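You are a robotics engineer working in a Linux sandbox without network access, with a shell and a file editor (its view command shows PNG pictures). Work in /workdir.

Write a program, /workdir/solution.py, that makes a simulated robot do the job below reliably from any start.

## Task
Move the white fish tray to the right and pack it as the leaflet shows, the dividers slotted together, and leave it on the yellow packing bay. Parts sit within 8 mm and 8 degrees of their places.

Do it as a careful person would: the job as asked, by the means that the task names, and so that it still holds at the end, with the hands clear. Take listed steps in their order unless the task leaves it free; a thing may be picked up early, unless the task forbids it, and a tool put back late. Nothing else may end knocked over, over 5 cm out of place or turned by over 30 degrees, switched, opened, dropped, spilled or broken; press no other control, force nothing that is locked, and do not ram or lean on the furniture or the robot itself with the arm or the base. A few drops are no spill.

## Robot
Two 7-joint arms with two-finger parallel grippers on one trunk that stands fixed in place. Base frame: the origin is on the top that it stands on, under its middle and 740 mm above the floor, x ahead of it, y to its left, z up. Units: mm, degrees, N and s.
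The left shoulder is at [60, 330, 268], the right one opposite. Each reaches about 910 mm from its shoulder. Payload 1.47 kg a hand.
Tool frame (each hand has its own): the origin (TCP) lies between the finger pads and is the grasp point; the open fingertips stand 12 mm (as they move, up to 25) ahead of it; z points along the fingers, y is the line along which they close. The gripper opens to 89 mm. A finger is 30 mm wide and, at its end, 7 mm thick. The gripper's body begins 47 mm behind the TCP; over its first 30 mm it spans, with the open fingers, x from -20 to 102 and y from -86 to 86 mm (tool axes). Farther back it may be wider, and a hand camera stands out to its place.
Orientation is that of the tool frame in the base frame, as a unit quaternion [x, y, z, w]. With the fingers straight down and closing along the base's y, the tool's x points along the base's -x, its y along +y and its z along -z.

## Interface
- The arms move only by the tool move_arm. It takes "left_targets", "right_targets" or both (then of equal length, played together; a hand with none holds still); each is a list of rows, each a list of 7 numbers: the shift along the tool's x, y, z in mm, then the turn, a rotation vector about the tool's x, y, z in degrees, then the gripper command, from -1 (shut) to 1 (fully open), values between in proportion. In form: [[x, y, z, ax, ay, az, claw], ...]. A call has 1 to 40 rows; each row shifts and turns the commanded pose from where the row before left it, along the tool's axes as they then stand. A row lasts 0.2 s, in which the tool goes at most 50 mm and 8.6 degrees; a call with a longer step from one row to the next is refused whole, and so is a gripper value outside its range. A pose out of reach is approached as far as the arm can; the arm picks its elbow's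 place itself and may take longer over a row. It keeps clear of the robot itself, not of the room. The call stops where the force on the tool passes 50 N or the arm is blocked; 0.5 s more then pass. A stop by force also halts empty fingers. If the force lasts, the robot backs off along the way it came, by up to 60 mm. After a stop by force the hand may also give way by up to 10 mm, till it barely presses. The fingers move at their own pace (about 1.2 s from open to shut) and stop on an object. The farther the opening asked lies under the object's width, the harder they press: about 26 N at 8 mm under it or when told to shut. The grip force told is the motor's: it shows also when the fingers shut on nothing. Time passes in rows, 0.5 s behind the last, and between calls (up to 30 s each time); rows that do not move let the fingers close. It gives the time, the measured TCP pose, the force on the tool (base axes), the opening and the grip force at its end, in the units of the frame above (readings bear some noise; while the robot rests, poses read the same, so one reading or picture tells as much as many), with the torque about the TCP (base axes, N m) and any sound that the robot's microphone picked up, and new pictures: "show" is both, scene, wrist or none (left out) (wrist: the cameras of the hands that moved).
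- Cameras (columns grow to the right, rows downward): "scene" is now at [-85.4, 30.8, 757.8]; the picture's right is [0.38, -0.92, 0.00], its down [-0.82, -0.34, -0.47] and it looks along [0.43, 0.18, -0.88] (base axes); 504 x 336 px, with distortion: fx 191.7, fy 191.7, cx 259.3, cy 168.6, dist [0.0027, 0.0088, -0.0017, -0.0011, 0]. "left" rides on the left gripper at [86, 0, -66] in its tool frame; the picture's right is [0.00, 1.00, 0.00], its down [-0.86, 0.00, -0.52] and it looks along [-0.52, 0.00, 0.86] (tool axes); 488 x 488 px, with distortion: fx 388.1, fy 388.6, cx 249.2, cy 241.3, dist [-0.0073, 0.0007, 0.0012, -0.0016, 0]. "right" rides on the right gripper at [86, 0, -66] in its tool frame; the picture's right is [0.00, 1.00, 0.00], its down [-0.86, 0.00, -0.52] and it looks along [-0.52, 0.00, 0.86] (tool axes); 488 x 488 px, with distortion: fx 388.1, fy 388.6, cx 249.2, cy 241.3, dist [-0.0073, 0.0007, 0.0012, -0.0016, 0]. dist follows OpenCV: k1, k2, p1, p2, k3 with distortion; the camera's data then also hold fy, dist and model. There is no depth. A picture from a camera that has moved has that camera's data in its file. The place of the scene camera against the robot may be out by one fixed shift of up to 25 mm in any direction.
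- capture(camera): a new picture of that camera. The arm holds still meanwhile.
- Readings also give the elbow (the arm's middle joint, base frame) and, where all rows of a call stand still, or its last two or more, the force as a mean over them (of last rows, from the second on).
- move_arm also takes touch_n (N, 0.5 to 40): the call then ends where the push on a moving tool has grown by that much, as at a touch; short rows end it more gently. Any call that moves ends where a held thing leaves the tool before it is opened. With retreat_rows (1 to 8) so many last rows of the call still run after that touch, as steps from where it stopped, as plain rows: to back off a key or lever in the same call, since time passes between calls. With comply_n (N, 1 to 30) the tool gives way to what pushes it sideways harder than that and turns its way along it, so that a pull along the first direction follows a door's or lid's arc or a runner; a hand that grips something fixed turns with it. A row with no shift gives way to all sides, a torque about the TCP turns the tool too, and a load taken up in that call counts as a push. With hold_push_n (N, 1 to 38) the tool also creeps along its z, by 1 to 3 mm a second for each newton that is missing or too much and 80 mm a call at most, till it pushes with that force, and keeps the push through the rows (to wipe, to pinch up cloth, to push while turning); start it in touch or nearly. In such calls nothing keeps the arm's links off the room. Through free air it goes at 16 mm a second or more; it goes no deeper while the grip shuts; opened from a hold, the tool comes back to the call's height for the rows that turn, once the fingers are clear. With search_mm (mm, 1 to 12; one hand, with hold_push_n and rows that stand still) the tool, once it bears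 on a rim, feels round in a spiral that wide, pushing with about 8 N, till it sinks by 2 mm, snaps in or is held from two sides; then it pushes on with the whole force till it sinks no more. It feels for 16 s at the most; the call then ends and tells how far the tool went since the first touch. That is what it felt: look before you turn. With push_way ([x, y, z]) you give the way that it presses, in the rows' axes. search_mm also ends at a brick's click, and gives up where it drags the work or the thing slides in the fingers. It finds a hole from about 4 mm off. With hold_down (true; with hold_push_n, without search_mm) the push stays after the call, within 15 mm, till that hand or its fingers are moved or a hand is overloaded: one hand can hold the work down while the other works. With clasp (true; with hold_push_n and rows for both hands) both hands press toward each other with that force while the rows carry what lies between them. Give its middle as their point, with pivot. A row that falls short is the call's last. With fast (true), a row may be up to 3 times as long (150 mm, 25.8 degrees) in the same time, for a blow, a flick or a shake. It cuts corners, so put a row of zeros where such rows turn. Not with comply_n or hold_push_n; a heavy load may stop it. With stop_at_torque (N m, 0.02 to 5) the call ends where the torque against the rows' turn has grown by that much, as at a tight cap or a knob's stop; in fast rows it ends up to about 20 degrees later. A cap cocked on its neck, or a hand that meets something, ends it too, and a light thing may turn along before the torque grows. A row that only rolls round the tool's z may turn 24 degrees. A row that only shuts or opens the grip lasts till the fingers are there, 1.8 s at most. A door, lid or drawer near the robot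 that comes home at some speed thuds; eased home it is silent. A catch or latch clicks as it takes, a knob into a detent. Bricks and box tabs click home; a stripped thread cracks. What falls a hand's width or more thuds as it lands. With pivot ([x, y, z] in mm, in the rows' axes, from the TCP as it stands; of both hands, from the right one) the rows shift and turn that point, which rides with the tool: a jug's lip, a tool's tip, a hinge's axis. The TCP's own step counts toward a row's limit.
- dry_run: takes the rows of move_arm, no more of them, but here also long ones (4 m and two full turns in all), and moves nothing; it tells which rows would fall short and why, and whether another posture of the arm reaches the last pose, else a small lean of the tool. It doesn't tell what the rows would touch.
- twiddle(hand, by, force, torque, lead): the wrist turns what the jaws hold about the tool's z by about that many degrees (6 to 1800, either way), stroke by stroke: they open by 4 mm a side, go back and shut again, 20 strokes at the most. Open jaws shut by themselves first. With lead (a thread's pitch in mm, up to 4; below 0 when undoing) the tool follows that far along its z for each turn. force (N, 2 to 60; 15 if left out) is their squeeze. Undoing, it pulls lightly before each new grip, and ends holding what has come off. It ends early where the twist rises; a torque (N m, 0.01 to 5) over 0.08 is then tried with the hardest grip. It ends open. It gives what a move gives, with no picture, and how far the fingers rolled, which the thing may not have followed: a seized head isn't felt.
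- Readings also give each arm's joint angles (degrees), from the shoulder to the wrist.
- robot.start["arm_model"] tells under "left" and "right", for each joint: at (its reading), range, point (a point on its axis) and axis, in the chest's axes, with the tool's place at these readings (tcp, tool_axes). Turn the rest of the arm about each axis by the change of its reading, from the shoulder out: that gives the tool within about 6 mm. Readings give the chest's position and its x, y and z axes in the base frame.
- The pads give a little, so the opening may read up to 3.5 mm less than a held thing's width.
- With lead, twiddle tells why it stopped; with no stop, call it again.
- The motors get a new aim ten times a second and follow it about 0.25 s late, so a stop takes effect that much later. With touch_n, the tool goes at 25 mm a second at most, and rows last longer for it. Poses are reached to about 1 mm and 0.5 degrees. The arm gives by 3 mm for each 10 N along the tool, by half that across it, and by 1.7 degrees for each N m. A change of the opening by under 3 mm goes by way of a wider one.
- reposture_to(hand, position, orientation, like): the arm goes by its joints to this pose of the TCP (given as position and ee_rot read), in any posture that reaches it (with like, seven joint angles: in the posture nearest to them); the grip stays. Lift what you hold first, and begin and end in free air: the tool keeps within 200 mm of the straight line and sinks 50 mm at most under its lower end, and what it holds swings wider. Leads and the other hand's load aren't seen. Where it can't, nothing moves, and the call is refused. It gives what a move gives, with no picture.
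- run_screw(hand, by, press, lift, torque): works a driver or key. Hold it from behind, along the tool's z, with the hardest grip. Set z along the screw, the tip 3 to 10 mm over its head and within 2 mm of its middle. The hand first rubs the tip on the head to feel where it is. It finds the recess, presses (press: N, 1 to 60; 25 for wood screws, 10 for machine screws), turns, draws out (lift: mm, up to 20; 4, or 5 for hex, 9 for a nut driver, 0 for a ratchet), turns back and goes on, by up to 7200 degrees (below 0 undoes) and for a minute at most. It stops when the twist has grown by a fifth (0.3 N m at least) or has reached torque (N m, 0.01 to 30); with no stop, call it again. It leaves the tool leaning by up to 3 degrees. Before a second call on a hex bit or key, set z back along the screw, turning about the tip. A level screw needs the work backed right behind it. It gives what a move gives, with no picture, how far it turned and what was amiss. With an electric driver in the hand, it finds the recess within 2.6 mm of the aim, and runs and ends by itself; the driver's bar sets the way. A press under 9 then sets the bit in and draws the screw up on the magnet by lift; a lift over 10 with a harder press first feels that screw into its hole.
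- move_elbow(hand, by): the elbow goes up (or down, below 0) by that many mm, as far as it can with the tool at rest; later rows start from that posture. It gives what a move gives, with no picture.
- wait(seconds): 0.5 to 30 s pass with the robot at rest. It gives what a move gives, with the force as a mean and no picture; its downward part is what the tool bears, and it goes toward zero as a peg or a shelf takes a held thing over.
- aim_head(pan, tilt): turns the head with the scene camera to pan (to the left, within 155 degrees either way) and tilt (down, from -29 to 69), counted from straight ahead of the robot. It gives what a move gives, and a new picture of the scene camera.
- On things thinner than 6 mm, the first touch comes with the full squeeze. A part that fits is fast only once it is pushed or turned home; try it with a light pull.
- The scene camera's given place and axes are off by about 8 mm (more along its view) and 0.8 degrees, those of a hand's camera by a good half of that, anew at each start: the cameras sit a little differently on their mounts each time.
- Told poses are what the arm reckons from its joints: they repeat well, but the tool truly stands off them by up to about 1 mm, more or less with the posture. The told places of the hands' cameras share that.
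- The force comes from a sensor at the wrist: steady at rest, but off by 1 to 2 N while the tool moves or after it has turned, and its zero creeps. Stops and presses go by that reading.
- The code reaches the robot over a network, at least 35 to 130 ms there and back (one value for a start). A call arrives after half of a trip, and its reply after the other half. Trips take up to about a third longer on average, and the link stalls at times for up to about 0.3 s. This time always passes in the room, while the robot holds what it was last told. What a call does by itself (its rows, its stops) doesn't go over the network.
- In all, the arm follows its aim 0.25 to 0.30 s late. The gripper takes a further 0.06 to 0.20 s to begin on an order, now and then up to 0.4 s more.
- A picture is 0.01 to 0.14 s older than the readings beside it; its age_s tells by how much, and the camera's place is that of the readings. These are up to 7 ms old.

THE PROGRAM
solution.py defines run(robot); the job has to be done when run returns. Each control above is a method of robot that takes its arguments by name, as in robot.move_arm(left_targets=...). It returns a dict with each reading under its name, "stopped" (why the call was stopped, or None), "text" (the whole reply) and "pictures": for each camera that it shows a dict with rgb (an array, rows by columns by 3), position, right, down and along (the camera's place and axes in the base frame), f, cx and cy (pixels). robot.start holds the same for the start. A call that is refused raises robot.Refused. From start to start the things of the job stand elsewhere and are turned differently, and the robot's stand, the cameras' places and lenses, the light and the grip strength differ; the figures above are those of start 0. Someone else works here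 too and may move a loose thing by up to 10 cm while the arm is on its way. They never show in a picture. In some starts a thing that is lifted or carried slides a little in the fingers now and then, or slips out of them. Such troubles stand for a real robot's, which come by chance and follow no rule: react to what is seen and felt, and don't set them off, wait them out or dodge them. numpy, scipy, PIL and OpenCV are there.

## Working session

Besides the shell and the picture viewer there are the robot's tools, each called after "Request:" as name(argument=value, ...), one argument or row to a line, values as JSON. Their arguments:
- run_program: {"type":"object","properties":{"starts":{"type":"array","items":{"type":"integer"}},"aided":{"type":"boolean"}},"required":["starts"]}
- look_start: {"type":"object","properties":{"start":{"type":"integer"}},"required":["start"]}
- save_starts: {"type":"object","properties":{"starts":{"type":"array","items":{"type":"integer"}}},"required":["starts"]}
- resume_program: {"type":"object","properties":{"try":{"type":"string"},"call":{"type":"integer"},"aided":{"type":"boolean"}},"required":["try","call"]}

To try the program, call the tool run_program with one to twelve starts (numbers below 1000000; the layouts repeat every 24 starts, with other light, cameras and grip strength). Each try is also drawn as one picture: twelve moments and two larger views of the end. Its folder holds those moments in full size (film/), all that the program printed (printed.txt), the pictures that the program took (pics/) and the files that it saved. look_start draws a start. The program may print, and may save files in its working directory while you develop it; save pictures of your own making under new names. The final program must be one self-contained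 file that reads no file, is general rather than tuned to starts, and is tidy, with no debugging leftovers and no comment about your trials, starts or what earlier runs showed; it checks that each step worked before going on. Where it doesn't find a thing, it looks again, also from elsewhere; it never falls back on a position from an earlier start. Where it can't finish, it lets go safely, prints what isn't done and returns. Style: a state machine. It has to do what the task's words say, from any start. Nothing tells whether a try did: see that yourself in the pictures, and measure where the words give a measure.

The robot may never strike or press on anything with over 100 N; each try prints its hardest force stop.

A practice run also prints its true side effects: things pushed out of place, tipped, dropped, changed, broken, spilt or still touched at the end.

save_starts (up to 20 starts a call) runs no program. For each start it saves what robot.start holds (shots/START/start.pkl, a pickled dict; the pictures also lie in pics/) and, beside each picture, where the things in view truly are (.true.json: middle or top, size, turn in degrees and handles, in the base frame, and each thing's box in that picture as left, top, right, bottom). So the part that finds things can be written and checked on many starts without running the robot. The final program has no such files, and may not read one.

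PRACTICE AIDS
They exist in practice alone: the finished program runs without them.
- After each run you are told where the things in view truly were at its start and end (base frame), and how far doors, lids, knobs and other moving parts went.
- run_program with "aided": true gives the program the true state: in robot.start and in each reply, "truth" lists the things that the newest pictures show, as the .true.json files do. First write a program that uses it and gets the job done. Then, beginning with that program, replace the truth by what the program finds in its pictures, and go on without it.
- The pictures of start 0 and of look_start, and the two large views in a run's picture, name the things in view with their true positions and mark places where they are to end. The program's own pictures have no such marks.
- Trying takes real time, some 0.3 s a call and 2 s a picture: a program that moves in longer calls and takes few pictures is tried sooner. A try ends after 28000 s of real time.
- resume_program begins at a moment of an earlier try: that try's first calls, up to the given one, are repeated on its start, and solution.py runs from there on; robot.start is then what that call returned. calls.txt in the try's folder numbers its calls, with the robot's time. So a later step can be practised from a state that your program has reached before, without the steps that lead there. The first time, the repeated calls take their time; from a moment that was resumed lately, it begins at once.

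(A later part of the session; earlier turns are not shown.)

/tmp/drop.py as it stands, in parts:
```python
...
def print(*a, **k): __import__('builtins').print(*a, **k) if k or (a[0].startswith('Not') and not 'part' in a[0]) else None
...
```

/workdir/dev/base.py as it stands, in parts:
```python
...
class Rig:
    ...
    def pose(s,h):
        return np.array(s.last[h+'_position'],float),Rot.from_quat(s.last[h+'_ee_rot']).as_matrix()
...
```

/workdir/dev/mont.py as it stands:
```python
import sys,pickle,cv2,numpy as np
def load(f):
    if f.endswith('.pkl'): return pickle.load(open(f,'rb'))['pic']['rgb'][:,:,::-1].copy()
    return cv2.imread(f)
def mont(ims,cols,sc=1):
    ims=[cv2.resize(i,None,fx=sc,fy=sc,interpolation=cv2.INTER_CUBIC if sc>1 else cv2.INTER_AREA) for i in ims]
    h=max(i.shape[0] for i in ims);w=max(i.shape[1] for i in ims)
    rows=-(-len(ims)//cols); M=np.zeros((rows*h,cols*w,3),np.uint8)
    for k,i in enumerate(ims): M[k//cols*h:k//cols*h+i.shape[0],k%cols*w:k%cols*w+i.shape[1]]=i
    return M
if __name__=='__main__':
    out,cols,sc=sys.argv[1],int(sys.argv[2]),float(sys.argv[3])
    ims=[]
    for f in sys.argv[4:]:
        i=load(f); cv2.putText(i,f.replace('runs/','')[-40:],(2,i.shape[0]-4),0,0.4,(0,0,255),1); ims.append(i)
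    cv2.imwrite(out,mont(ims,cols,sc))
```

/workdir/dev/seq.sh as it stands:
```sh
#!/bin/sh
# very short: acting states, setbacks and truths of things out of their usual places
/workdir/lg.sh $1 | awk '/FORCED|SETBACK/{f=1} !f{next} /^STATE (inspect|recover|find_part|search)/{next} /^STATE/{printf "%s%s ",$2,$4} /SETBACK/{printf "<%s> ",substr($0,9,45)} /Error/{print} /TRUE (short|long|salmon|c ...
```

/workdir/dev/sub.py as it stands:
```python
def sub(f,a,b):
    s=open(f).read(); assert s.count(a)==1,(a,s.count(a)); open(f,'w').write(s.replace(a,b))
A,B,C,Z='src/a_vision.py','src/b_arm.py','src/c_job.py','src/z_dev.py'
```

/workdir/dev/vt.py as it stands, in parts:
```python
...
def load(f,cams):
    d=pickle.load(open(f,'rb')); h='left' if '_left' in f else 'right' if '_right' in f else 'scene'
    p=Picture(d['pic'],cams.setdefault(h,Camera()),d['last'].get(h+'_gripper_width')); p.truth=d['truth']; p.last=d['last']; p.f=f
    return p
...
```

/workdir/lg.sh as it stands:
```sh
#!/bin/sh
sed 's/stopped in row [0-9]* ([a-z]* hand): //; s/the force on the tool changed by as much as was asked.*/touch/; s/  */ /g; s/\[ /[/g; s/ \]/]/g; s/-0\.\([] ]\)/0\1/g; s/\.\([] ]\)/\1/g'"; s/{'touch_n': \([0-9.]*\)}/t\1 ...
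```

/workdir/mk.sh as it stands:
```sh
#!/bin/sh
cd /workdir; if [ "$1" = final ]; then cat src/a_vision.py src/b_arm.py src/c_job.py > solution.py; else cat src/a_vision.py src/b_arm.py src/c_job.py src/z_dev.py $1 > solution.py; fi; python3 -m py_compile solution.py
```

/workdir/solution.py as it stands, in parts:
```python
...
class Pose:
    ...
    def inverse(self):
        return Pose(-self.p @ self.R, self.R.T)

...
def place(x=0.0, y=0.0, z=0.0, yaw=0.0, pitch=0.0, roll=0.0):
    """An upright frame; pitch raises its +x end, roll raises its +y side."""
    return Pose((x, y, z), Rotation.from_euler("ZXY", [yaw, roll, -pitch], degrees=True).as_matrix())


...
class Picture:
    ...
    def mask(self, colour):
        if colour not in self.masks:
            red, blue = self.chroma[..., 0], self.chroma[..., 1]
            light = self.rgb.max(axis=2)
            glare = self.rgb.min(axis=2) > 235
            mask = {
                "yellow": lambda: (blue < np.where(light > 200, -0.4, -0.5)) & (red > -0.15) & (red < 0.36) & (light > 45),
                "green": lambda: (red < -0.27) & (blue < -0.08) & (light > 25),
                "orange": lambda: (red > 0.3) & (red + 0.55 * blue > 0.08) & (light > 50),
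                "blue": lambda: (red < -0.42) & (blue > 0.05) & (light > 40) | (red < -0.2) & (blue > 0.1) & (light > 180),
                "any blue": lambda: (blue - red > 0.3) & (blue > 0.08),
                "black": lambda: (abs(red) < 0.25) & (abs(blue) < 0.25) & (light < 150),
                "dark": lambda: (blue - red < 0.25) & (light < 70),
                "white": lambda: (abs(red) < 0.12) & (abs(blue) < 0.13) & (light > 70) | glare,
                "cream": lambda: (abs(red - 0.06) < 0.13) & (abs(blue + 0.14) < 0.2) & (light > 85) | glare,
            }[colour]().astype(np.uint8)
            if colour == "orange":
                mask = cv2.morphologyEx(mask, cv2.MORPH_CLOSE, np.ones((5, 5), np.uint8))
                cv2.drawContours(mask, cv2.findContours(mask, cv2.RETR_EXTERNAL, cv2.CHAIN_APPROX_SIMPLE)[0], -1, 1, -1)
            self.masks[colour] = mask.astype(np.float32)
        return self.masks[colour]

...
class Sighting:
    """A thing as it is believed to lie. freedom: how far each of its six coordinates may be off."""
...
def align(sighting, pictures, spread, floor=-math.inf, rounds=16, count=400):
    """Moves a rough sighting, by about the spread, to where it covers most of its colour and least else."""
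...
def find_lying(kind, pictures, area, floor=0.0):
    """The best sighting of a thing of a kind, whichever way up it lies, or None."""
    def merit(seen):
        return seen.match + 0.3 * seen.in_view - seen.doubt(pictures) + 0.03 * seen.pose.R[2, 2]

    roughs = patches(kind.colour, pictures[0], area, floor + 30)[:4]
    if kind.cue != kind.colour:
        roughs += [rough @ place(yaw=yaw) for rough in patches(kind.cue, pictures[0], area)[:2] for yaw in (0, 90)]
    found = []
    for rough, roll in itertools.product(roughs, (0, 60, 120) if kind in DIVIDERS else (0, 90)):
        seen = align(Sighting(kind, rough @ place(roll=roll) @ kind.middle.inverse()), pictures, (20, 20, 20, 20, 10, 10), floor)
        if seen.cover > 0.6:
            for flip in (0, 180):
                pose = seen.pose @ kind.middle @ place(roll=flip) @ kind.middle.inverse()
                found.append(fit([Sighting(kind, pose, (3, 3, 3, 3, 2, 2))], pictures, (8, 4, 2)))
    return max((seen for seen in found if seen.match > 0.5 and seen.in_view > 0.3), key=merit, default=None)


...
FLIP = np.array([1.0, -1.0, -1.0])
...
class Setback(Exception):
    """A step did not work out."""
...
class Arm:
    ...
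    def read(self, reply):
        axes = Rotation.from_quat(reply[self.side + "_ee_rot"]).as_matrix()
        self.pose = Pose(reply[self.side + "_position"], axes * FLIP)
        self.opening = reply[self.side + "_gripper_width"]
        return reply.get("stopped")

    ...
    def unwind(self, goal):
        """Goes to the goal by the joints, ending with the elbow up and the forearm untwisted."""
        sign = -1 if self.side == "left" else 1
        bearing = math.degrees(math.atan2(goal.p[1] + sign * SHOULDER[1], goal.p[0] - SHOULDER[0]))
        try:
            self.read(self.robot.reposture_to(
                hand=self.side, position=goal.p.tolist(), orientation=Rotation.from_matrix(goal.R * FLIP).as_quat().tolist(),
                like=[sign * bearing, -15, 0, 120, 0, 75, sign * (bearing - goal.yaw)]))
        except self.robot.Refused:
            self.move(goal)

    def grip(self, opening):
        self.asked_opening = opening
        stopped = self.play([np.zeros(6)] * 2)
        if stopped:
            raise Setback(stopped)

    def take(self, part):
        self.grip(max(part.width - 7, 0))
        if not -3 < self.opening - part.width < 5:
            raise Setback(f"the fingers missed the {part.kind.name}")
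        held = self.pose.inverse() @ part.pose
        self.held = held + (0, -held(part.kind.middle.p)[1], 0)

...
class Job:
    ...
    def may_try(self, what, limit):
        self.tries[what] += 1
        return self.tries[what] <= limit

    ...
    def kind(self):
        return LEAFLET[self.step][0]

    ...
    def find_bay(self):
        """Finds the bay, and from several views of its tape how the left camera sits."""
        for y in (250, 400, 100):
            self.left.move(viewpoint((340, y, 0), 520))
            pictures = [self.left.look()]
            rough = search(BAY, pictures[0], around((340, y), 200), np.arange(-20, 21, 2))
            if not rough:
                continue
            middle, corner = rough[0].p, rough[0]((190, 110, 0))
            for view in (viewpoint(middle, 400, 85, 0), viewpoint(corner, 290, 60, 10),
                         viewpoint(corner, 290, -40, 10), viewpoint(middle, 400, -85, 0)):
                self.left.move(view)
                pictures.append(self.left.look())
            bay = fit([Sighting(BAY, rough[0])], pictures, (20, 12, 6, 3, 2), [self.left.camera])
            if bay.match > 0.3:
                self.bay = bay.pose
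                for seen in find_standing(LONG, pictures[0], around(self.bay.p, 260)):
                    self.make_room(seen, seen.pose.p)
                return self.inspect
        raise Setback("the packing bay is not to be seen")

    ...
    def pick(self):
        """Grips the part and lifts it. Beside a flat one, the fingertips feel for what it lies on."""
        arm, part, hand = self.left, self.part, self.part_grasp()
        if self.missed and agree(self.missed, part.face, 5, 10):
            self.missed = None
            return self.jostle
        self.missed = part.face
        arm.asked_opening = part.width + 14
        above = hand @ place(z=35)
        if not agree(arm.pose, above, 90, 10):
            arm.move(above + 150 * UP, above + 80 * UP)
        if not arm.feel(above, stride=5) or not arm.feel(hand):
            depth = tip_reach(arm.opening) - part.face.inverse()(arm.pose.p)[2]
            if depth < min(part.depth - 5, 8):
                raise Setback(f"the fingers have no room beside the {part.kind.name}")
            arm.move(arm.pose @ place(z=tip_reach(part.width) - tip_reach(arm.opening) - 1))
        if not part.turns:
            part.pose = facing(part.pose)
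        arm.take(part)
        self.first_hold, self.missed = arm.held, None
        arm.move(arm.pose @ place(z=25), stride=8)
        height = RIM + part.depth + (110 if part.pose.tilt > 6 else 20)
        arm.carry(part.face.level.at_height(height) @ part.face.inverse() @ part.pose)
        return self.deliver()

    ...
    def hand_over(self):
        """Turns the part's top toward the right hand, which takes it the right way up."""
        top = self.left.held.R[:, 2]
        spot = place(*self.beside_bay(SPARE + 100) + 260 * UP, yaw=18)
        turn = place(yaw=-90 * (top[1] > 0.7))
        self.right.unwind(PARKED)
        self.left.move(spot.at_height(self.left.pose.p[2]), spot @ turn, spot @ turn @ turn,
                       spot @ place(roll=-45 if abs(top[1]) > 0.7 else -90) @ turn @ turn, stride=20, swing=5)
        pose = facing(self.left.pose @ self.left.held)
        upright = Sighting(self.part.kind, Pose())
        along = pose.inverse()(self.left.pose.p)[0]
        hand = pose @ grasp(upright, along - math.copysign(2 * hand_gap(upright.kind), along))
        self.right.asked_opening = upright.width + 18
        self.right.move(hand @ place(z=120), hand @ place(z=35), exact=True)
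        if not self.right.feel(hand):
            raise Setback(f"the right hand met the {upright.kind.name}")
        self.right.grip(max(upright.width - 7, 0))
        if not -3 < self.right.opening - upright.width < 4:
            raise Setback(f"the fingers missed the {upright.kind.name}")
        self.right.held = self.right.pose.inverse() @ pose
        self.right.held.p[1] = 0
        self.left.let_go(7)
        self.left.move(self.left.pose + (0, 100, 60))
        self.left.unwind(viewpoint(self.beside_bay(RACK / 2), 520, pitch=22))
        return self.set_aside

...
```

```bash
cd /workdir && python3 dev/judge.py 029 && dev/seq.sh 029_start8 900; python3 dev/mont.py /tmp/m.png 1 0.8 runs/025_start116/film.png
```

```text
029_start8 OK   tray [365.0, 227.0] 0 worst 4.9 mm 1 deg ice:4/0 ice:5/1 | pick: the fingers have no room beside the salmon portion; 
<the fingers have no room beside the salmon po> pick6 jostle6 sa[509 418 15 78 180] nudge3 pick6 hand_over6 set_aside6 sa[364 -113 15 0 0] sa[483 122 36 0 0] move_tray6 sm[375 272 33 0 0] sa[490 155 37 0 0] sm[375 161 34 1 0] sm[367 286 33 0 0] sa[482 169 37 0 0] sm[367 175 34 1 0] sa[364 -113 15 0 0] approach6 pick6 lay_in6 sa[248 282 144 0 4] sa[248 283 54 0 4] sa[482 170 36 0 0] sa[248 284 36 1 0] approach7 pick7 lay_in7 co[484 283 146 0 4] co[482 283 51 0 4] co[482 284 36 0 0] co[392 656 15 0 0] approach8 pick8 lay_in8 co[246 174 144 0 4] co[248 173 53 0 4] co[482 284 36 0 0] co[248 172 36 0 0] finish8 
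```

View /tmp/m.png

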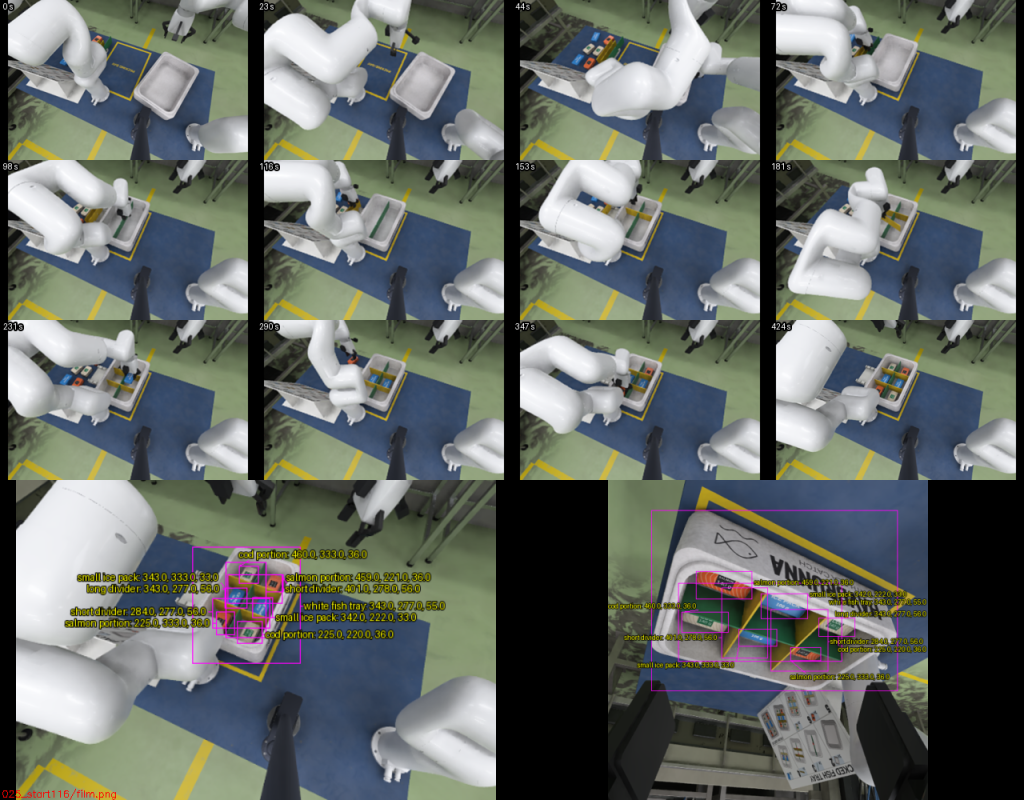

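```bash
cd /workdir && python3 - <<'E'
import json,glob
f=sorted(glob.glob('shots/0/**/*scene*.true.json',recursive=True))[0]
d=json.load(open(f))
for t in (d if isinstance(d,list) else d.get('things',d)):
    if 'bay' in t['name'] or 'tray' in t['name']: print(t)
E
for s in 114 115 116 117 118 120 121 123 124; do echo -n "$s: "; ./lg.sh 025_start$s | awk '/^STATE/{st=$2$4} /TRUE white/{s=$0; sub(/.*\[/,"[",s); if (s ~ /^\[3[34][0-9] 27/) printf "%s%s ", st, s} /left_inspect/{n=1} n&&/fit fish tray/{e=$0; sub(/.*ERR/,"",e); n=0} /fit packing/{b=$0; sub(/.*ERR/,"",b)} END{print "trayERR",e,"bayERR",b}'; done
```

```text
{'name': 'yellow packing bay', 'top': [315.0, 275.0, 0.0], 'size': [320.0, 444.0], 'yaw': 90.0}
{'name': 'white fish tray', 'centre': [318.0, -71.0, 55.0], 'size': [400.0, 275.0, 110.0], 'yaw': -171.0, 'tilt': 0, 'foot_top_z': [0.0, 110.0], 'box': [275, 122, 360, 231]}
114: move_tray1[344 276 55 0 0] trayERR  [-1.6 1 0 0]  bayERR  [-0.6 0.7 0 0.1] 
115: move_tray0[344 277 55 0 0] inspect0[344 275 55 0 0] inspect0[348 272 55 0 0] move_tray0[343 277 55 0 0] lay_in4[344 279 55 0 0] trayERR  [1.8 0.6 0 -0.1]  bayERR  [-0.3 -0.9 0 0] 
116: move_tray0[343 276 55 0 0] trayERR  [-1.5 -0.4 0 0.2]  bayERR  [-0.3 -0.1 0 0.1] 
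117: move_tray0[342 276 55 0 0] move_tray1[343 277 55 0 0] trayERR  [-0.3 -0.3 0 0.1]  bayERR  [0.5 -0.3 0 0.1] 
118: move_tray1[342 278 55 0 0] trayERR  [-0.6 -1 0 0.2]  bayERR  [0.5 -0.2 0 0.1] 
120: move_tray1[345 277 55 0 0] trayERR  [-2.1 -0.8 0 -0.4]  bayERR  [-1.5 -1.5 0 0] 
121: move_tray0[341 277 55 0 0] trayERR  [0.3 -2.5 0 0.7]  bayERR  [1.2 -2 0 0.4] 
123: move_tray0[341 277 56 0 0] trayERR  [0.1 -1.4 0 0.1]  bayERR  [0.8 -1.1 0 0.1] 
124: move_tray1[342 276 55 0 0] trayERR  [-1.3 -0.6 0 0.3]  bayERR  [-1.1 0.1 0 0.1] 
```

```bash
cd /workdir && for d in runs/0*; do [ -f $d/log.txt ] && x=$(grep "TRUE white" $d/log.txt | tail -1 | sed 's/.*\[ *//; s/\..*//'); echo $x; done | sort -n | uniq -c | tr '\n' ' '; ls runs/025_start116 | grep -v snap; for d in runs/0*; do [ -f $d/log.txt ] && grep "TRUE white" $d/log.txt | tail -1 | grep -q "\[ *3\(40\|39\)" && echo $d; done
```

```text
     14        2 340      13 341      16 342      17 343       7 344       3 345       1 348       1 350       1 362      15 365      21 366       7 367       1 376       1 479 calls.txt
film
film.png
log.txt
pics
printed.txt
solution.py
runs/019_start3
runs/020_start15
```

```bash
cd /workdir && python3 - <<'E'
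import sys; sys.path.insert(0,'dev')
from sub import *
sub(B,"""    def take(self, part):
        self.grip(max(part.width - 7, 0))
        if not -3 < self.opening - part.width < 5:
""","""    def take(self, part, width):
        self.grip(max(width - 7, 0))
        if not -3 < self.opening - width < 5:
""")
sub(C,"arm.take(part)","arm.take(part, part.width)")
sub(C,"""        self.right.grip(max(upright.width - 7, 0))
        if not -3 < self.right.opening - upright.width < 4:
            raise Setback(f"the fingers missed the {upright.kind.name}")
        self.right.held = self.right.pose.inverse() @ pose
        self.right.held.p[1] = 0
""","""        self.right.take(Sighting(upright.kind, pose), upright.width)
""")
sub(C,"""        for y in (250, 400, 100):
""","""        if not self.may_try("bay", 3):
            return self.finish
        for y in (250, 400, 100):
""")
sub(C,"if bay.match > 0.3:","if bay.match > 0.45:")
E
for f in runs/01[0-9]*/log.txt; do grep -m1 "fit packing bay" $f | sed 's/.*match/match/'; done | sort | awk '{print $2}' | uniq -c | head -5 | tr '\n' ' '
./mk.sh final; python3 - <<'E'
import ast,re,collections
s=open('/workdir/solution.py').read(); t=ast.parse(s)
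names=[n.name for n in ast.walk(t) if isinstance(n,(ast.FunctionDef,ast.ClassDef))]+[n.id for n in ast.walk(t) if isinstance(n,ast.Name) and isinstance(n.ctx,ast.Store)]+[n.attr for n in ast.walk(t) if isinstance(n,ast.Attribute) and isinstance(n.ctx,ast.Store)]+[a.arg for n in ast.walk(t) if isinstance(n,ast.arguments) for a in n.args]
print('unused:',[n for n in set(names) if len(re.findall(r'\b'+n+r'\b',s))<2]); print(len(s.split('\n')),[(i+1,len(l)) for i,l in enumerate(s.split('\n')) if len(l)>120])
E
```

```text
      1 0.62       2 0.63       2 0.64       2 0.65       1 0.66 unused: ['__call__', '__add__', '__matmul__']
1138 [(223, 123), (226, 123), (436, 129), (550, 125)]
```

```bash
cd /workdir && python3 - <<'E'
import sys; sys.path.insert(0,'dev')
from sub import *
sub(A,"""                "yellow": lambda: (blue < np.where(light > 200, -0.4, -0.5)) & (red > -0.15) & (red < 0.36) & (light > 45),
""","""                "yellow": lambda: (blue < 0.1 * (light > 200) - 0.5) & (red > -0.15) & (red < 0.36) & (light > 45),
""")
sub(A,"""                "blue": lambda: (red < -0.42) & (blue > 0.05) & (light > 40) | (red < -0.2) & (blue > 0.1) & (light > 180),
""","""                "blue": lambda: ((red < -0.42) & (blue > 0.05) & (light > 40)
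                                 | (red < -0.2) & (blue > 0.1) & (light > 180)),
""")
sub(A,"""        seen = align(Sighting(kind, rough @ place(roll=roll) @ kind.middle.inverse()), pictures, (20, 20, 20, 20, 10, 10), floor)
""","""        guess = Sighting(kind, rough @ place(roll=roll) @ kind.middle.inverse())
        seen = align(guess, pictures, (20, 20, 20, 20, 10, 10), floor)
""")
sub(B,"""        try:
            self.read(self.robot.reposture_to(
                hand=self.side, position=goal.p.tolist(), orientation=Rotation.from_matrix(goal.R * FLIP).as_quat().tolist(),
                like=[sign * bearing, -15, 0, 120, 0, 75, sign * (bearing - goal.yaw)]))
""","""        turn = Rotation.from_matrix(goal.R * FLIP).as_quat().tolist()
        posture = [sign * bearing, -15, 0, 120, 0, 75, sign * (bearing - goal.yaw)]
        try:
            self.read(self.robot.reposture_to(hand=self.side, position=goal.p.tolist(), orientation=turn, like=posture))
""")
E
./mk.sh final && awk 'length>120' solution.py | wc -l; cp solution.py /tmp/final_a.py; cat > dev/jtext.py <<'E'
"""judges from the end pictures' truth files, if there are any"""
E
ls runs/025_start116/film runs/025_start116/pics | head -30
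```

```text
0
runs/025_start116/film:
00_0s.png
01_23s.png
02_44s.png
03_72s.png
04_98s.png
05_116s.png
06_153s.png
07_181s.png
08_231s.png
09_290s.png
10_347s.png
11_424s.png

runs/025_start116/pics:
000_left.json
000_left.png
000_right.json
000_right.png
000_scene.json
000_scene.png
008_left.json
008_left.png
010_left.json
010_left.png
013_left.json
013_left.png
015_left.json
015_left.png
018_left.json
```

Request:
run_program(
  starts=[200,201,202,203,204,205,206,207,208,209,210,211],
)

```text
start 200: the program ran to its end; ended at 472 s after 263 calls; force stops 0; side effects: none; picture: runs/030_start200/film.png
truly, at the start (base frame, mm): yellow packing bay top [365.0, 225.0, 0.0], turned 90.0 degrees; white fish tray middle [262.0, -82.0, 55.0], turned -179.0 degrees; long divider middle [416.0, 398.0, 35.0], turned -173.0 degrees; short divider middle [385.0, 455.0, 41.0], turned -180.0 degrees; short divider middle [385.0, 489.0, 41.0], turned -180.0 degrees; salmon portion middle [509.0, 547.0, 15.0], turned 172.0 degrees; cod portion middle [392.0, 656.0, 15.0], turned -180.0 degrees; small ice pack middle [535.0, 642.0, 12.0], turned 169.0 degrees; salmon portion middle [249.0, 544.0, 15.0], turned -168.0 degrees; cod portion middle [391.0, 577.0, 15.0], turned 179.0 degrees; small ice pack middle [251.0, 631.0, 12.0], turned 179.0 degrees; leaflet middle [45.0, 617.0, 133.0], turned 85.0 degrees
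truly, at the end (base frame, mm): yellow packing bay top [365.0, 225.0, 0.0], turned 90.0 degrees; white fish tray middle [365.0, 228.0, 55.0], turned -180.0 degrees; long divider middle [366.0, 228.0, 56.0], turned 180.0 degrees; short divider middle [424.0, 228.0, 56.0], turned -90.0 degrees; short divider middle [308.0, 228.0, 56.0], turned -89.0 degrees; salmon portion middle [483.0, 174.0, 36.0], turned -180.0 degrees; cod portion middle [249.0, 171.0, 36.0], turned 180.0 degrees; small ice pack middle [366.0, 285.0, 33.0], turned -180.0 degrees; salmon portion middle [248.0, 286.0, 36.0], turned -179.0 degrees; cod portion middle [481.0, 286.0, 36.0], turned 180.0 degrees; small ice pack middle [365.0, 173.0, 33.0], turned -179.0 degrees

start 201: the program ran to its end; ended at 840 s after 453 calls; force stops 0; side effects: none; picture: runs/030_start201/film.png
truly, at the start (base frame, mm): yellow packing bay top [365.0, 275.0, 0.0], turned 90.0 degrees; white fish tray middle [306.0, -10.0, 55.0], turned -161.0 degrees; long divider middle [377.0, 454.0, 35.0], turned -180.0 degrees; short divider middle [385.0, 505.0, 41.0], turned -180.0 degrees; short divider middle [385.0, 539.0, 41.0], turned -180.0 degrees; salmon portion middle [499.0, 592.0, 15.0], turned 171.0 degrees; cod portion middle [387.0, 712.0, 15.0], turned 177.0 degrees; small ice pack middle [524.0, 693.0, 12.0], turned -163.0 degrees; salmon portion middle [260.0, 612.0, 15.0], turned 176.0 degrees; cod portion middle [380.0, 610.0, 15.0], turned -177.0 degrees; leaflet middle [47.0, 649.0, 133.0], turned 84.0 degrees
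truly, at the end (base frame, mm): white fish tray middle [366.0, 277.0, 55.0], turned 180.0 degrees; long divider middle [367.0, 277.0, 56.0], turned 180.0 degrees; short divider middle [425.0, 277.0, 56.0], turned -90.0 degrees; short divider middle [308.0, 277.0, 56.0], turned -90.0 degrees; salmon portion middle [482.0, 222.0, 36.0], turned 179.0 degrees; cod portion middle [249.0, 221.0, 36.0], turned 179.0 degrees; small ice pack middle [365.0, 221.0, 33.0], turned 180.0 degrees; salmon portion middle [248.0, 334.0, 36.0], turned -180.0 degrees; cod portion middle [482.0, 335.0, 36.0], turned -179.0 degrees; small ice pack middle [365.0, 334.0, 33.0], turned -179.0 degrees
slot_in: stopped in row 7 (left hand): the held thing left the tool; the commanded pose is now the measured one
pick: stopped in row 1 (left hand): the held thing left the tool; the commanded pose is now the measured one

start 202: the program ran to its end; ended at 445 s after 257 calls; force stops 0; side effects: none; picture: runs/030_start202/film.png
truly, at the start (base frame, mm): yellow packing bay top [365.0, 275.0, 0.0], turned 90.0 degrees; white fish tray middle [332.0, 53.0, 55.0], turned -164.0 degrees; long divider middle [380.0, 450.0, 35.0], turned 176.0 degrees; short divider middle [385.0, 505.0, 41.0], turned -180.0 degrees; short divider middle [385.0, 539.0, 41.0], turned -180.0 degrees; salmon portion middle [517.0, 596.0, 15.0], turned 168.0 degrees; cod portion middle [375.0, 697.0, 15.0], turned -173.0 degrees; small ice pack middle [526.0, 715.0, 12.0], turned 161.0 degrees; salmon portion middle [260.0, 600.0, 15.0], turned -172.0 degrees; cod portion middle [383.0, 613.0, 15.0], turned -180.0 degrees; small ice pack middle [250.0, 695.0, 12.0], turned -177.0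 degrees; leaflet middle [85.0, 658.0, 133.0], turned 91.0 degrees
truly, at the end (base frame, mm): white fish tray middle [366.0, 276.0, 55.0], turned -180.0 degrees; long divider middle [367.0, 276.0, 56.0], turned 180.0 degrees; short divider middle [426.0, 275.0, 56.0], turned -90.0 degrees; short divider middle [308.0, 276.0, 56.0], turned -90.0 degrees; salmon portion middle [483.0, 220.0, 36.0], turned 180.0 degrees; cod portion middle [250.0, 220.0, 36.0], turned 179.0 degrees; small ice pack middle [366.0, 332.0, 33.0], turned -179.0 degrees; salmon portion middle [250.0, 333.0, 36.0], turned -179.0 degrees; cod portion middle [483.0, 332.0, 36.0], turned -179.0 degrees; small ice pack middle [367.0, 219.0, 33.0], turned -180.0 degrees

start 203: the program ran to its end; ended at 571 s after 333 calls; force stops 0; side effects: none; picture: runs/030_start203/film.png
truly, at the start (base frame, mm): yellow packing bay top [315.0, 275.0, 0.0], turned 90.0 degrees; white fish tray middle [332.0, -31.0, 55.0], turned -177.0 degrees; long divider middle [335.0, 471.0, 41.0], turned -180.0 degrees; short divider middle [335.0, 505.0, 41.0], turned -180.0 degrees; short divider middle [335.0, 539.0, 41.0], turned -180.0 degrees; salmon portion middle [483.0, 604.0, 15.0], turned -164.0 degrees; cod portion middle [329.0, 713.0, 15.0], turned -158.0 degrees; small ice pack middle [480.0, 728.0, 12.0], turned 179.0 degrees; salmon portion middle [185.0, 607.0, 15.0], turned -176.0 degrees; cod portion middle [355.0, 610.0, 15.0], turned -176.0 degrees; small ice pack middle [192.0, 711.0, 12.0], turned 170.0 degrees; leaflet middle [20.0, 661.0, 133.0], turned 90.0 degrees
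truly, at the end (base frame, mm): yellow packing bay top [315.0, 275.0, 0.0], turned 90.0 degrees; white fish tray middle [341.0, 278.0, 55.0], turned 180.0 degrees; long divider middle [342.0, 278.0, 56.0], turned 180.0 degrees; short divider middle [400.0, 277.0, 56.0], turned -90.0 degrees; short divider middle [283.0, 278.0, 56.0], turned -90.0 degrees; salmon portion middle [457.0, 222.0, 36.0], turned -180.0 degrees; cod portion middle [223.0, 221.0, 36.0], turned 180.0 degrees; small ice pack middle [340.0, 335.0, 33.0], turned -179.0 degrees; salmon portion middle [224.0, 333.0, 36.0], turned -180.0 degrees; cod portion middle [457.0, 333.0, 36.0], turned 180.0 degrees; small ice pack middle [341.0, 221.0, 33.0], turned 180.0 degrees
pick: stopped in row 5 (left hand): the held thing left the tool; the commanded pose is now the measured one
lay_in: stopped in row 11 (left hand): the held thing left the tool; the commanded pose is now the measured one

start 204: the program ran to its end; ended at 492 s after 261 calls; force stops 0; side effects: none; picture: runs/030_start204/film.png
truly, at the start (base frame, mm): yellow packing bay top [315.0, 275.0, 0.0], turned 90.0 degrees; white fish tray middle [293.0, -19.0, 55.0], turned -169.0 degrees; long divider middle [335.0, 471.0, 41.0], turned -180.0 degrees; short divider middle [335.0, 505.0, 41.0], turned -180.0 degrees; short divider middle [335.0, 539.0, 41.0], turned -180.0 degrees; salmon portion middle [466.0, 613.0, 15.0], turned -175.0 degrees; cod portion middle [343.0, 712.0, 15.0], turned -176.0 degrees; small ice pack middle [481.0, 733.0, 12.0], turned 176.0 degrees; salmon portion middle [197.0, 598.0, 15.0], turned -172.0 degrees; cod portion middle [326.0, 625.0, 15.0], turned -176.0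 degrees; small ice pack middle [197.0, 708.0, 12.0], turned -173.0 degrees; leaflet middle [17.0, 610.0, 133.0], turned 93.0 degrees
truly, at the end (base frame, mm): yellow packing bay top [315.0, 275.0, 0.0], turned 90.0 degrees; white fish tray middle [342.0, 277.0, 55.0], turned -180.0 degrees; long divider middle [343.0, 277.0, 56.0], turned -180.0 degrees; short divider middle [401.0, 278.0, 56.0], turned -90.0 degrees; short divider middle [284.0, 277.0, 56.0], turned -90.0 degrees; salmon portion middle [458.0, 220.0, 36.0], turned 180.0 degrees; cod portion middle [224.0, 221.0, 36.0], turned 180.0 degrees; small ice pack middle [342.0, 332.0, 33.0], turned 180.0 degrees; salmon portion middle [225.0, 334.0, 36.0], turned 179.0 degrees; cod portion middle [458.0, 334.0, 36.0], turned -180.0 degrees; small ice pack middle [341.0, 221.0, 33.0], turned 179.0 degrees
pick: stopped in row 4 (left hand): the held thing left the tool; the commanded pose is now the measured one

start 205: the program ran to its end; ended at 468 s after 268 calls; force stops 0; side effects: none; picture: runs/030_start205/film.png
truly, at the start (base frame, mm): yellow packing bay top [315.0, 275.0, 0.0], turned 90.0 degrees; white fish tray middle [306.0, 72.0, 55.0], turned 178.0 degrees; long divider middle [335.0, 471.0, 41.0], turned -180.0 degrees; short divider middle [335.0, 505.0, 41.0], turned -180.0 degrees; short divider middle [335.0, 539.0, 41.0], turned -180.0 degrees; salmon portion middle [464.0, 610.0, 15.0], turned 173.0 degrees; cod portion middle [316.0, 701.0, 15.0], turned -180.0 degrees; small ice pack middle [468.0, 724.0, 12.0], turned 154.0 degrees; salmon portion middle [194.0, 608.0, 15.0], turned -168.0 degrees; cod portion middle [347.0, 602.0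, 15.0], turned -179.0 degrees; small ice pack middle [200.0, 715.0, 12.0], turned -180.0 degrees; leaflet middle [-9.0, 652.0, 133.0], turned 94.0 degrees
truly, at the end (base frame, mm): white fish tray middle [343.0, 277.0, 55.0], turned 180.0 degrees; long divider middle [342.0, 278.0, 56.0], turned -180.0 degrees; short divider middle [400.0, 278.0, 56.0], turned -90.0 degrees; short divider middle [284.0, 278.0, 56.0], turned -90.0 degrees; salmon portion middle [225.0, 334.0, 36.0], turned -179.0 degrees; cod portion middle [224.0, 220.0, 36.0], turned 179.0 degrees; small ice pack middle [343.0, 334.0, 33.0], turned -179.0 degrees; salmon portion middle [458.0, 221.0, 36.0], turned 180.0 degrees; cod portion middle [459.0, 334.0, 36.0], turned -180.0 degrees; small ice pack middle [342.0, 221.0, 33.0], turned -180.0 degrees
pick: the part has slipped out of the fingers
recover: stopped in row 2 (left hand): the held thing left the tool; the commanded pose is now the measured one

start 206: the program ran to its end; ended at 423 s after 238 calls; force stops 0; side effects: none; picture: runs/030_start206/film.png
truly, at the start (base frame, mm): yellow packing bay top [365.0, 225.0, 0.0], turned 90.0 degrees; white fish tray middle [320.0, -47.0, 55.0], turned 161.0 degrees; long divider middle [385.0, 421.0, 41.0], turned -180.0 degrees; short divider middle [385.0, 455.0, 41.0], turned -180.0 degrees; short divider middle [385.0, 489.0, 41.0], turned -180.0 degrees; salmon portion middle [511.0, 561.0, 15.0], turned 176.0 degrees; cod portion middle [383.0, 676.0, 15.0], turned -147.0 degrees; small ice pack middle [530.0, 672.0, 12.0], turned 168.0 degrees; cod portion middle [380.0, 560.0, 15.0], turned -177.0 degrees; small ice pack middle [248.0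, 644.0, 12.0], turned 174.0 degrees; leaflet middle [62.0, 615.0, 133.0], turned 84.0 degrees
truly, at the end (base frame, mm): yellow packing bay top [365.0, 225.0, 0.0], turned 90.0 degrees; white fish tray middle [366.0, 227.0, 55.0], turned 180.0 degrees; long divider middle [365.0, 228.0, 56.0], turned 180.0 degrees; short divider middle [423.0, 228.0, 56.0], turned -90.0 degrees; short divider middle [306.0, 228.0, 56.0], turned -90.0 degrees; salmon portion middle [481.0, 171.0, 36.0], turned 179.0 degrees; cod portion middle [248.0, 170.0, 36.0], turned 180.0 degrees; small ice pack middle [366.0, 282.0, 33.0], turned 178.0 degrees; salmon portion middle [249.0, 282.0, 36.0], turned -179.0 degrees; cod portion middle [482.0, 283.0, 36.0], turned 180.0 degrees; small ice pack middle [365.0, 171.0, 33.0], turned -179.0 degrees

start 207: the program ran to its end; ended at 452 s after 257 calls; force stops 0; side effects: none; picture: runs/030_start207/film.png
truly, at the start (base frame, mm): yellow packing bay top [315.0, 275.0, 0.0], turned 90.0 degrees; white fish tray middle [302.0, 22.0, 55.0], turned 178.0 degrees; long divider middle [335.0, 471.0, 41.0], turned -180.0 degrees; short divider middle [335.0, 505.0, 41.0], turned -180.0 degrees; short divider middle [335.0, 539.0, 41.0], turned -180.0 degrees; salmon portion middle [477.0, 612.0, 15.0], turned -170.0 degrees; cod portion middle [331.0, 736.0, 15.0], turned 171.0 degrees; small ice pack middle [480.0, 722.0, 12.0], turned 165.0 degrees; salmon portion middle [207.0, 612.0, 15.0], turned 178.0 degrees; cod portion middle [331.0, 629.0, 15.0], turned -179.0 degrees; small ice pack middle [211.0, 707.0, 12.0], turned 178.0 degrees; leaflet middle [12.0, 647.0, 133.0], turned 83.0 degrees
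truly, at the end (base frame, mm): white fish tray middle [343.0, 277.0, 55.0], turned 180.0 degrees; long divider middle [344.0, 277.0, 56.0], turned -180.0 degrees; short divider middle [402.0, 277.0, 56.0], turned -90.0 degrees; short divider middle [285.0, 277.0, 56.0], turned -90.0 degrees; salmon portion middle [460.0, 221.0, 36.0], turned 180.0 degrees; cod portion middle [225.0, 222.0, 36.0], turned -180.0 degrees; small ice pack middle [343.0, 335.0, 33.0], turned -180.0 degrees; salmon portion middle [224.0, 334.0, 36.0], turned -179.0 degrees; cod portion middle [461.0, 334.0, 36.0], turned 179.0 degrees; small ice pack middle [343.0, 222.0, 33.0], turned 180.0 degrees
pick: the fingers missed the cod portion

start 208: the program ran to its end; ended at 446 s after 240 calls; force stops 0; side effects: none; picture: runs/030_start208/film.png
truly, at the start (base frame, mm): yellow packing bay top [365.0, 275.0, 0.0], turned 90.0 degrees; white fish tray middle [318.0, -27.0, 55.0], turned 159.0 degrees; long divider middle [385.0, 471.0, 41.0], turned -180.0 degrees; short divider middle [385.0, 505.0, 41.0], turned -180.0 degrees; short divider middle [385.0, 539.0, 41.0], turned -180.0 degrees; salmon portion middle [528.0, 616.0, 15.0], turned -180.0 degrees; cod portion middle [393.0, 700.0, 15.0], turned -178.0 degrees; small ice pack middle [519.0, 726.0, 12.0], turned 174.0 degrees; salmon portion middle [229.0, 601.0, 15.0], turned -171.0 degrees; cod portion middle [376.0, 623.0, 15.0], turned -176.0 degrees; leaflet middle [33.0, 662.0, 133.0], turned 88.0 degrees
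truly, at the end (base frame, mm): yellow packing bay top [365.0, 275.0, 0.0], turned 90.0 degrees; white fish tray middle [366.0, 278.0, 55.0], turned 180.0 degrees; long divider middle [365.0, 279.0, 56.0], turned -180.0 degrees; short divider middle [423.0, 279.0, 56.0], turned -90.0 degrees; short divider middle [307.0, 279.0, 56.0], turned -90.0 degrees; salmon portion middle [483.0, 221.0, 36.0], turned -180.0 degrees; cod portion middle [248.0, 221.0, 36.0], turned 179.0 degrees; small ice pack middle [364.0, 334.0, 33.0], turned -180.0 degrees; salmon portion middle [250.0, 333.0, 36.0], turned -180.0 degrees; cod portion middle [482.0, 332.0, 36.0], turned -179.0 degrees; small ice pack middle [365.0, 220.0, 33.0], turned 180.0 degrees

start 209: the program ran to its end; ended at 468 s after 260 calls; force stops 0; side effects: none; picture: runs/030_start209/film.png
truly, at the start (base frame, mm): yellow packing bay top [365.0, 275.0, 0.0], turned 90.0 degrees; white fish tray middle [287.0, 24.0, 55.0], turned 173.0 degrees; long divider middle [401.0, 448.0, 35.0], turned -173.0 degrees; short divider middle [385.0, 505.0, 41.0], turned -180.0 degrees; short divider middle [385.0, 539.0, 41.0], turned -180.0 degrees; salmon portion middle [515.0, 603.0, 15.0], turned 155.0 degrees; cod portion middle [371.0, 736.0, 15.0], turned 169.0 degrees; small ice pack middle [507.0, 714.0, 12.0], turned -180.0 degrees; salmon portion middle [250.0, 607.0, 15.0], turned -175.0 degrees; cod portion middle [390.0, 609.0, 15.0], turned -179.0 degrees; small ice pack middle [224.0, 696.0, 12.0], turned 176.0 degrees; leaflet middle [56.0, 672.0, 133.0], turned 91.0 degrees
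truly, at the end (base frame, mm): yellow packing bay top [365.0, 275.0, 0.0], turned 90.0 degrees; white fish tray middle [365.0, 277.0, 55.0], turned 180.0 degrees; long divider middle [364.0, 277.0, 56.0], turned 180.0 degrees; short divider middle [422.0, 277.0, 56.0], turned -90.0 degrees; short divider middle [305.0, 278.0, 56.0], turned -90.0 degrees; salmon portion middle [481.0, 220.0, 36.0], turned 180.0 degrees; cod portion middle [247.0, 222.0, 36.0], turned 179.0 degrees; small ice pack middle [365.0, 334.0, 33.0], turned -179.0 degrees; salmon portion middle [247.0, 333.0, 36.0], turned 179.0 degrees; cod portion middle [482.0, 333.0, 36.0], turned 179.0 degrees; small ice pack middle [364.0, 220.0, 33.0], turned 180.0 degrees

start 210: the program ran to its end; ended at 465 s after 258 calls; force stops 0; side effects: none; picture: runs/030_start210/film.png
truly, at the start (base frame, mm): yellow packing bay top [315.0, 275.0, 0.0], turned 90.0 degrees; white fish tray middle [297.0, -68.0, 55.0], turned 170.0 degrees; long divider middle [338.0, 454.0, 35.0], turned -179.0 degrees; short divider middle [335.0, 505.0, 41.0], turned -180.0 degrees; short divider middle [335.0, 539.0, 41.0], turned -180.0 degrees; salmon portion middle [477.0, 616.0, 15.0], turned -180.0 degrees; cod portion middle [321.0, 698.0, 15.0], turned 175.0 degrees; small ice pack middle [463.0, 710.0, 12.0], turned 163.0 degrees; salmon portion middle [199.0, 610.0, 15.0], turned -167.0 degrees; cod portion middle [356.0, 605.0, 15.0], turned 180.0 degrees; small ice pack middle [189.0, 725.0, 12.0], turned -172.0 degrees; leaflet middle [6.0, 632.0, 133.0], turned 86.0 degrees
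truly, at the end (base frame, mm): yellow packing bay top [315.0, 275.0, 0.0], turned 90.0 degrees; white fish tray middle [344.0, 278.0, 55.0], turned -180.0 degrees; long divider middle [342.0, 280.0, 56.0], turned 179.0 degrees; short divider middle [400.0, 280.0, 56.0], turned -91.0 degrees; short divider middle [283.0, 281.0, 56.0], turned -90.0 degrees; salmon portion middle [459.0, 222.0, 36.0], turned 180.0 degrees; cod portion middle [224.0, 222.0, 36.0], turned 179.0 degrees; small ice pack middle [343.0, 223.0, 33.0], turned -180.0 degrees; salmon portion middle [226.0, 336.0, 36.0], turned -180.0 degrees; cod portion middle [459.0, 337.0, 36.0], turned 179.0 degrees; small ice pack middle [343.0, 334.0, 33.0], turned -180.0 degrees

start 211: the program ran to its end; ended at 727 s after 393 calls; force stops 0; side effects: none; picture: runs/030_start211/film.png
truly, at the start (base frame, mm): yellow packing bay top [315.0, 275.0, 0.0], turned 90.0 degrees; white fish tray middle [286.0, -24.0, 55.0], turned -174.0 degrees; long divider middle [335.0, 471.0, 41.0], turned -180.0 degrees; short divider middle [335.0, 505.0, 41.0], turned -180.0 degrees; short divider middle [335.0, 539.0, 41.0], turned -180.0 degrees; salmon portion middle [457.0, 609.0, 15.0], turned 169.0 degrees; cod portion middle [336.0, 716.0, 15.0], turned -173.0 degrees; small ice pack middle [480.0, 704.0, 12.0], turned 180.0 degrees; salmon portion middle [162.0, 620.0, 15.0], turned 177.0 degrees; cod portion middle [335.0, 624.0, 15.0], turned -174.0 degrees; small ice pack middle [194.0, 733.0, 12.0], turned -179.0 degrees; leaflet middle [-12.0, 633.0, 133.0], turned 87.0 degrees
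truly, at the end (base frame, mm): white fish tray middle [342.0, 278.0, 55.0], turned -180.0 degrees; long divider middle [342.0, 277.0, 56.0], turned -179.0 degrees; short divider middle [400.0, 278.0, 56.0], turned -90.0 degrees; short divider middle [283.0, 277.0, 56.0], turned -90.0 degrees; salmon portion middle [458.0, 222.0, 36.0], turned -178.0 degrees; cod portion middle [224.0, 220.0, 36.0], turned 179.0 degrees; small ice pack middle [341.0, 220.0, 33.0], turned 179.0 degrees; salmon portion middle [225.0, 331.0, 36.0], turned -179.0 degrees; cod portion middle [458.0, 334.0, 36.0], turned -178.0 degrees; small ice pack middle [340.0, 334.0, 33.0], turned -180.0 degrees
lay_in: the cod portion is not in the hand as it should be
lay_in: the cod portion is not in the hand as it should be
lay_in: the cod portion is not in the hand as it should be
lay_in: the cod portion is not in the hand as it should be
lay_in: the cod portion is not in the hand as it should be
lay_in: the cod portion is not in the hand as it should be
pick: the fingers missed the cod portion
```

```bash
cd /workdir && cat > dev/ends.py <<'E'
import sys,glob,cv2; sys.path[:0]=['/workdir/dev']
from mont import mont
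ims=[]
for r in sorted(glob.glob(f'/workdir/runs/{sys.argv[1]}_start*')):
    i=cv2.imread(sorted(glob.glob(r+'/pics/*_left.png'))[-1])[30:430,110:390].copy(); cv2.putText(i,r.split('start')[-1],(4,18),0,0.6,(0,0,255),2); ims.append(i)
cv2.imwrite('/tmp/e.png',mont(ims,6,0.75))
E
python3 dev/ends.py 030; ls runs/030_start211/pics/*_left.png | sed 's/.*\///; s/_left.png//' | tail -42 | tr '\n' ' '; ls runs/030_start211/pics/*_right.png | sed 's/.*\///; s/_right.png//' | tail -22 | tr '\n' ' '
```

```text
237 239 247 256 259 261 270 275 290 295 297 299 302 304 314 319 333 338 340 342 345 347 357 362 376 380 382 384 387 389 391 394 396 398 409 413 415 417 421 423 432 440 200 204 210 223 228 234 246 251 257 269 274 293 313 318 335 356 361 378 411 431 435 441 
```

View /tmp/e.png

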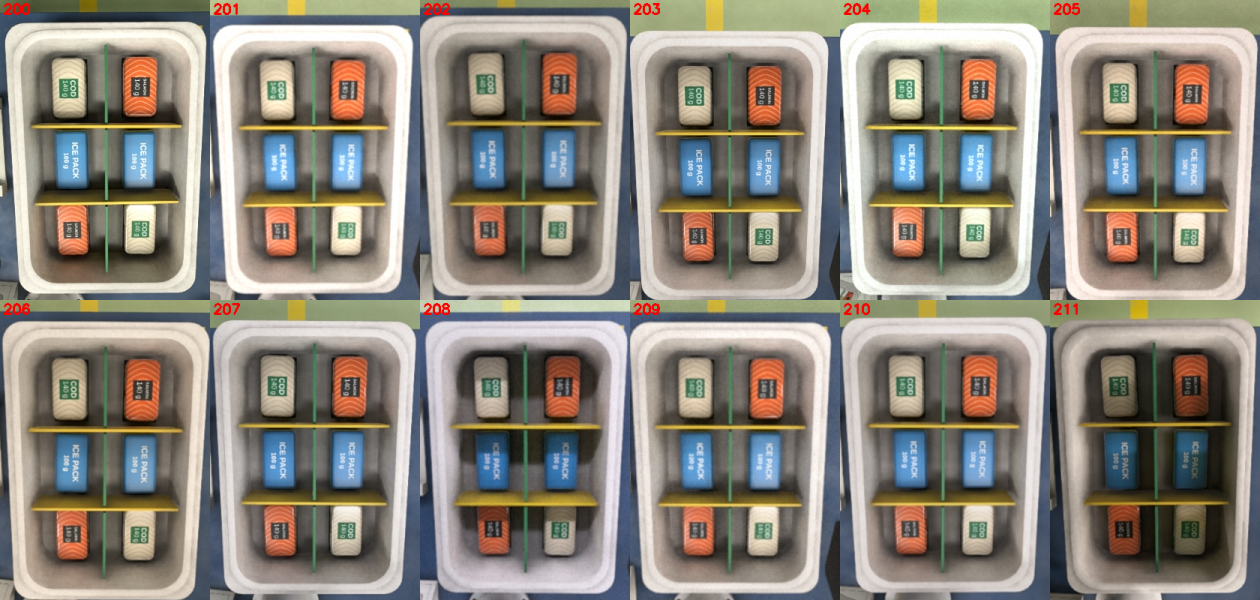

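```bash
cd /workdir && P=runs/030_start211/pics; python3 dev/mont.py /tmp/m.png 4 0.55 $P/259_left.png $P/302_left.png $P/345_left.png $P/387_left.png $P/389_left.png $P/398_left.png $P/423_left.png $P/432_left.png; grep -h -A6 "left_lay_in" runs/02[5-9]*/log.txt runs/01[6-9]*/log.txt | grep -E "fit (cod|salmon|ice)" | sed 's/ *fit \([a-z]*\).*match \([0-9]\.[0-9]\).*/\1 \2/' | sort | uniq -c | tr '\n' ' '
```

```text
      1 cod 0.4       2 cod 0.7      49 cod 0.8      31 cod 0.9      58 ice 0.9      32 ice 1.0       3 salmon 0.1       3 salmon 0.2       3 salmon 0.3       1 salmon 0.4       4 salmon 0.5      17 salmon 0.8      66 salmon 0.9 
```

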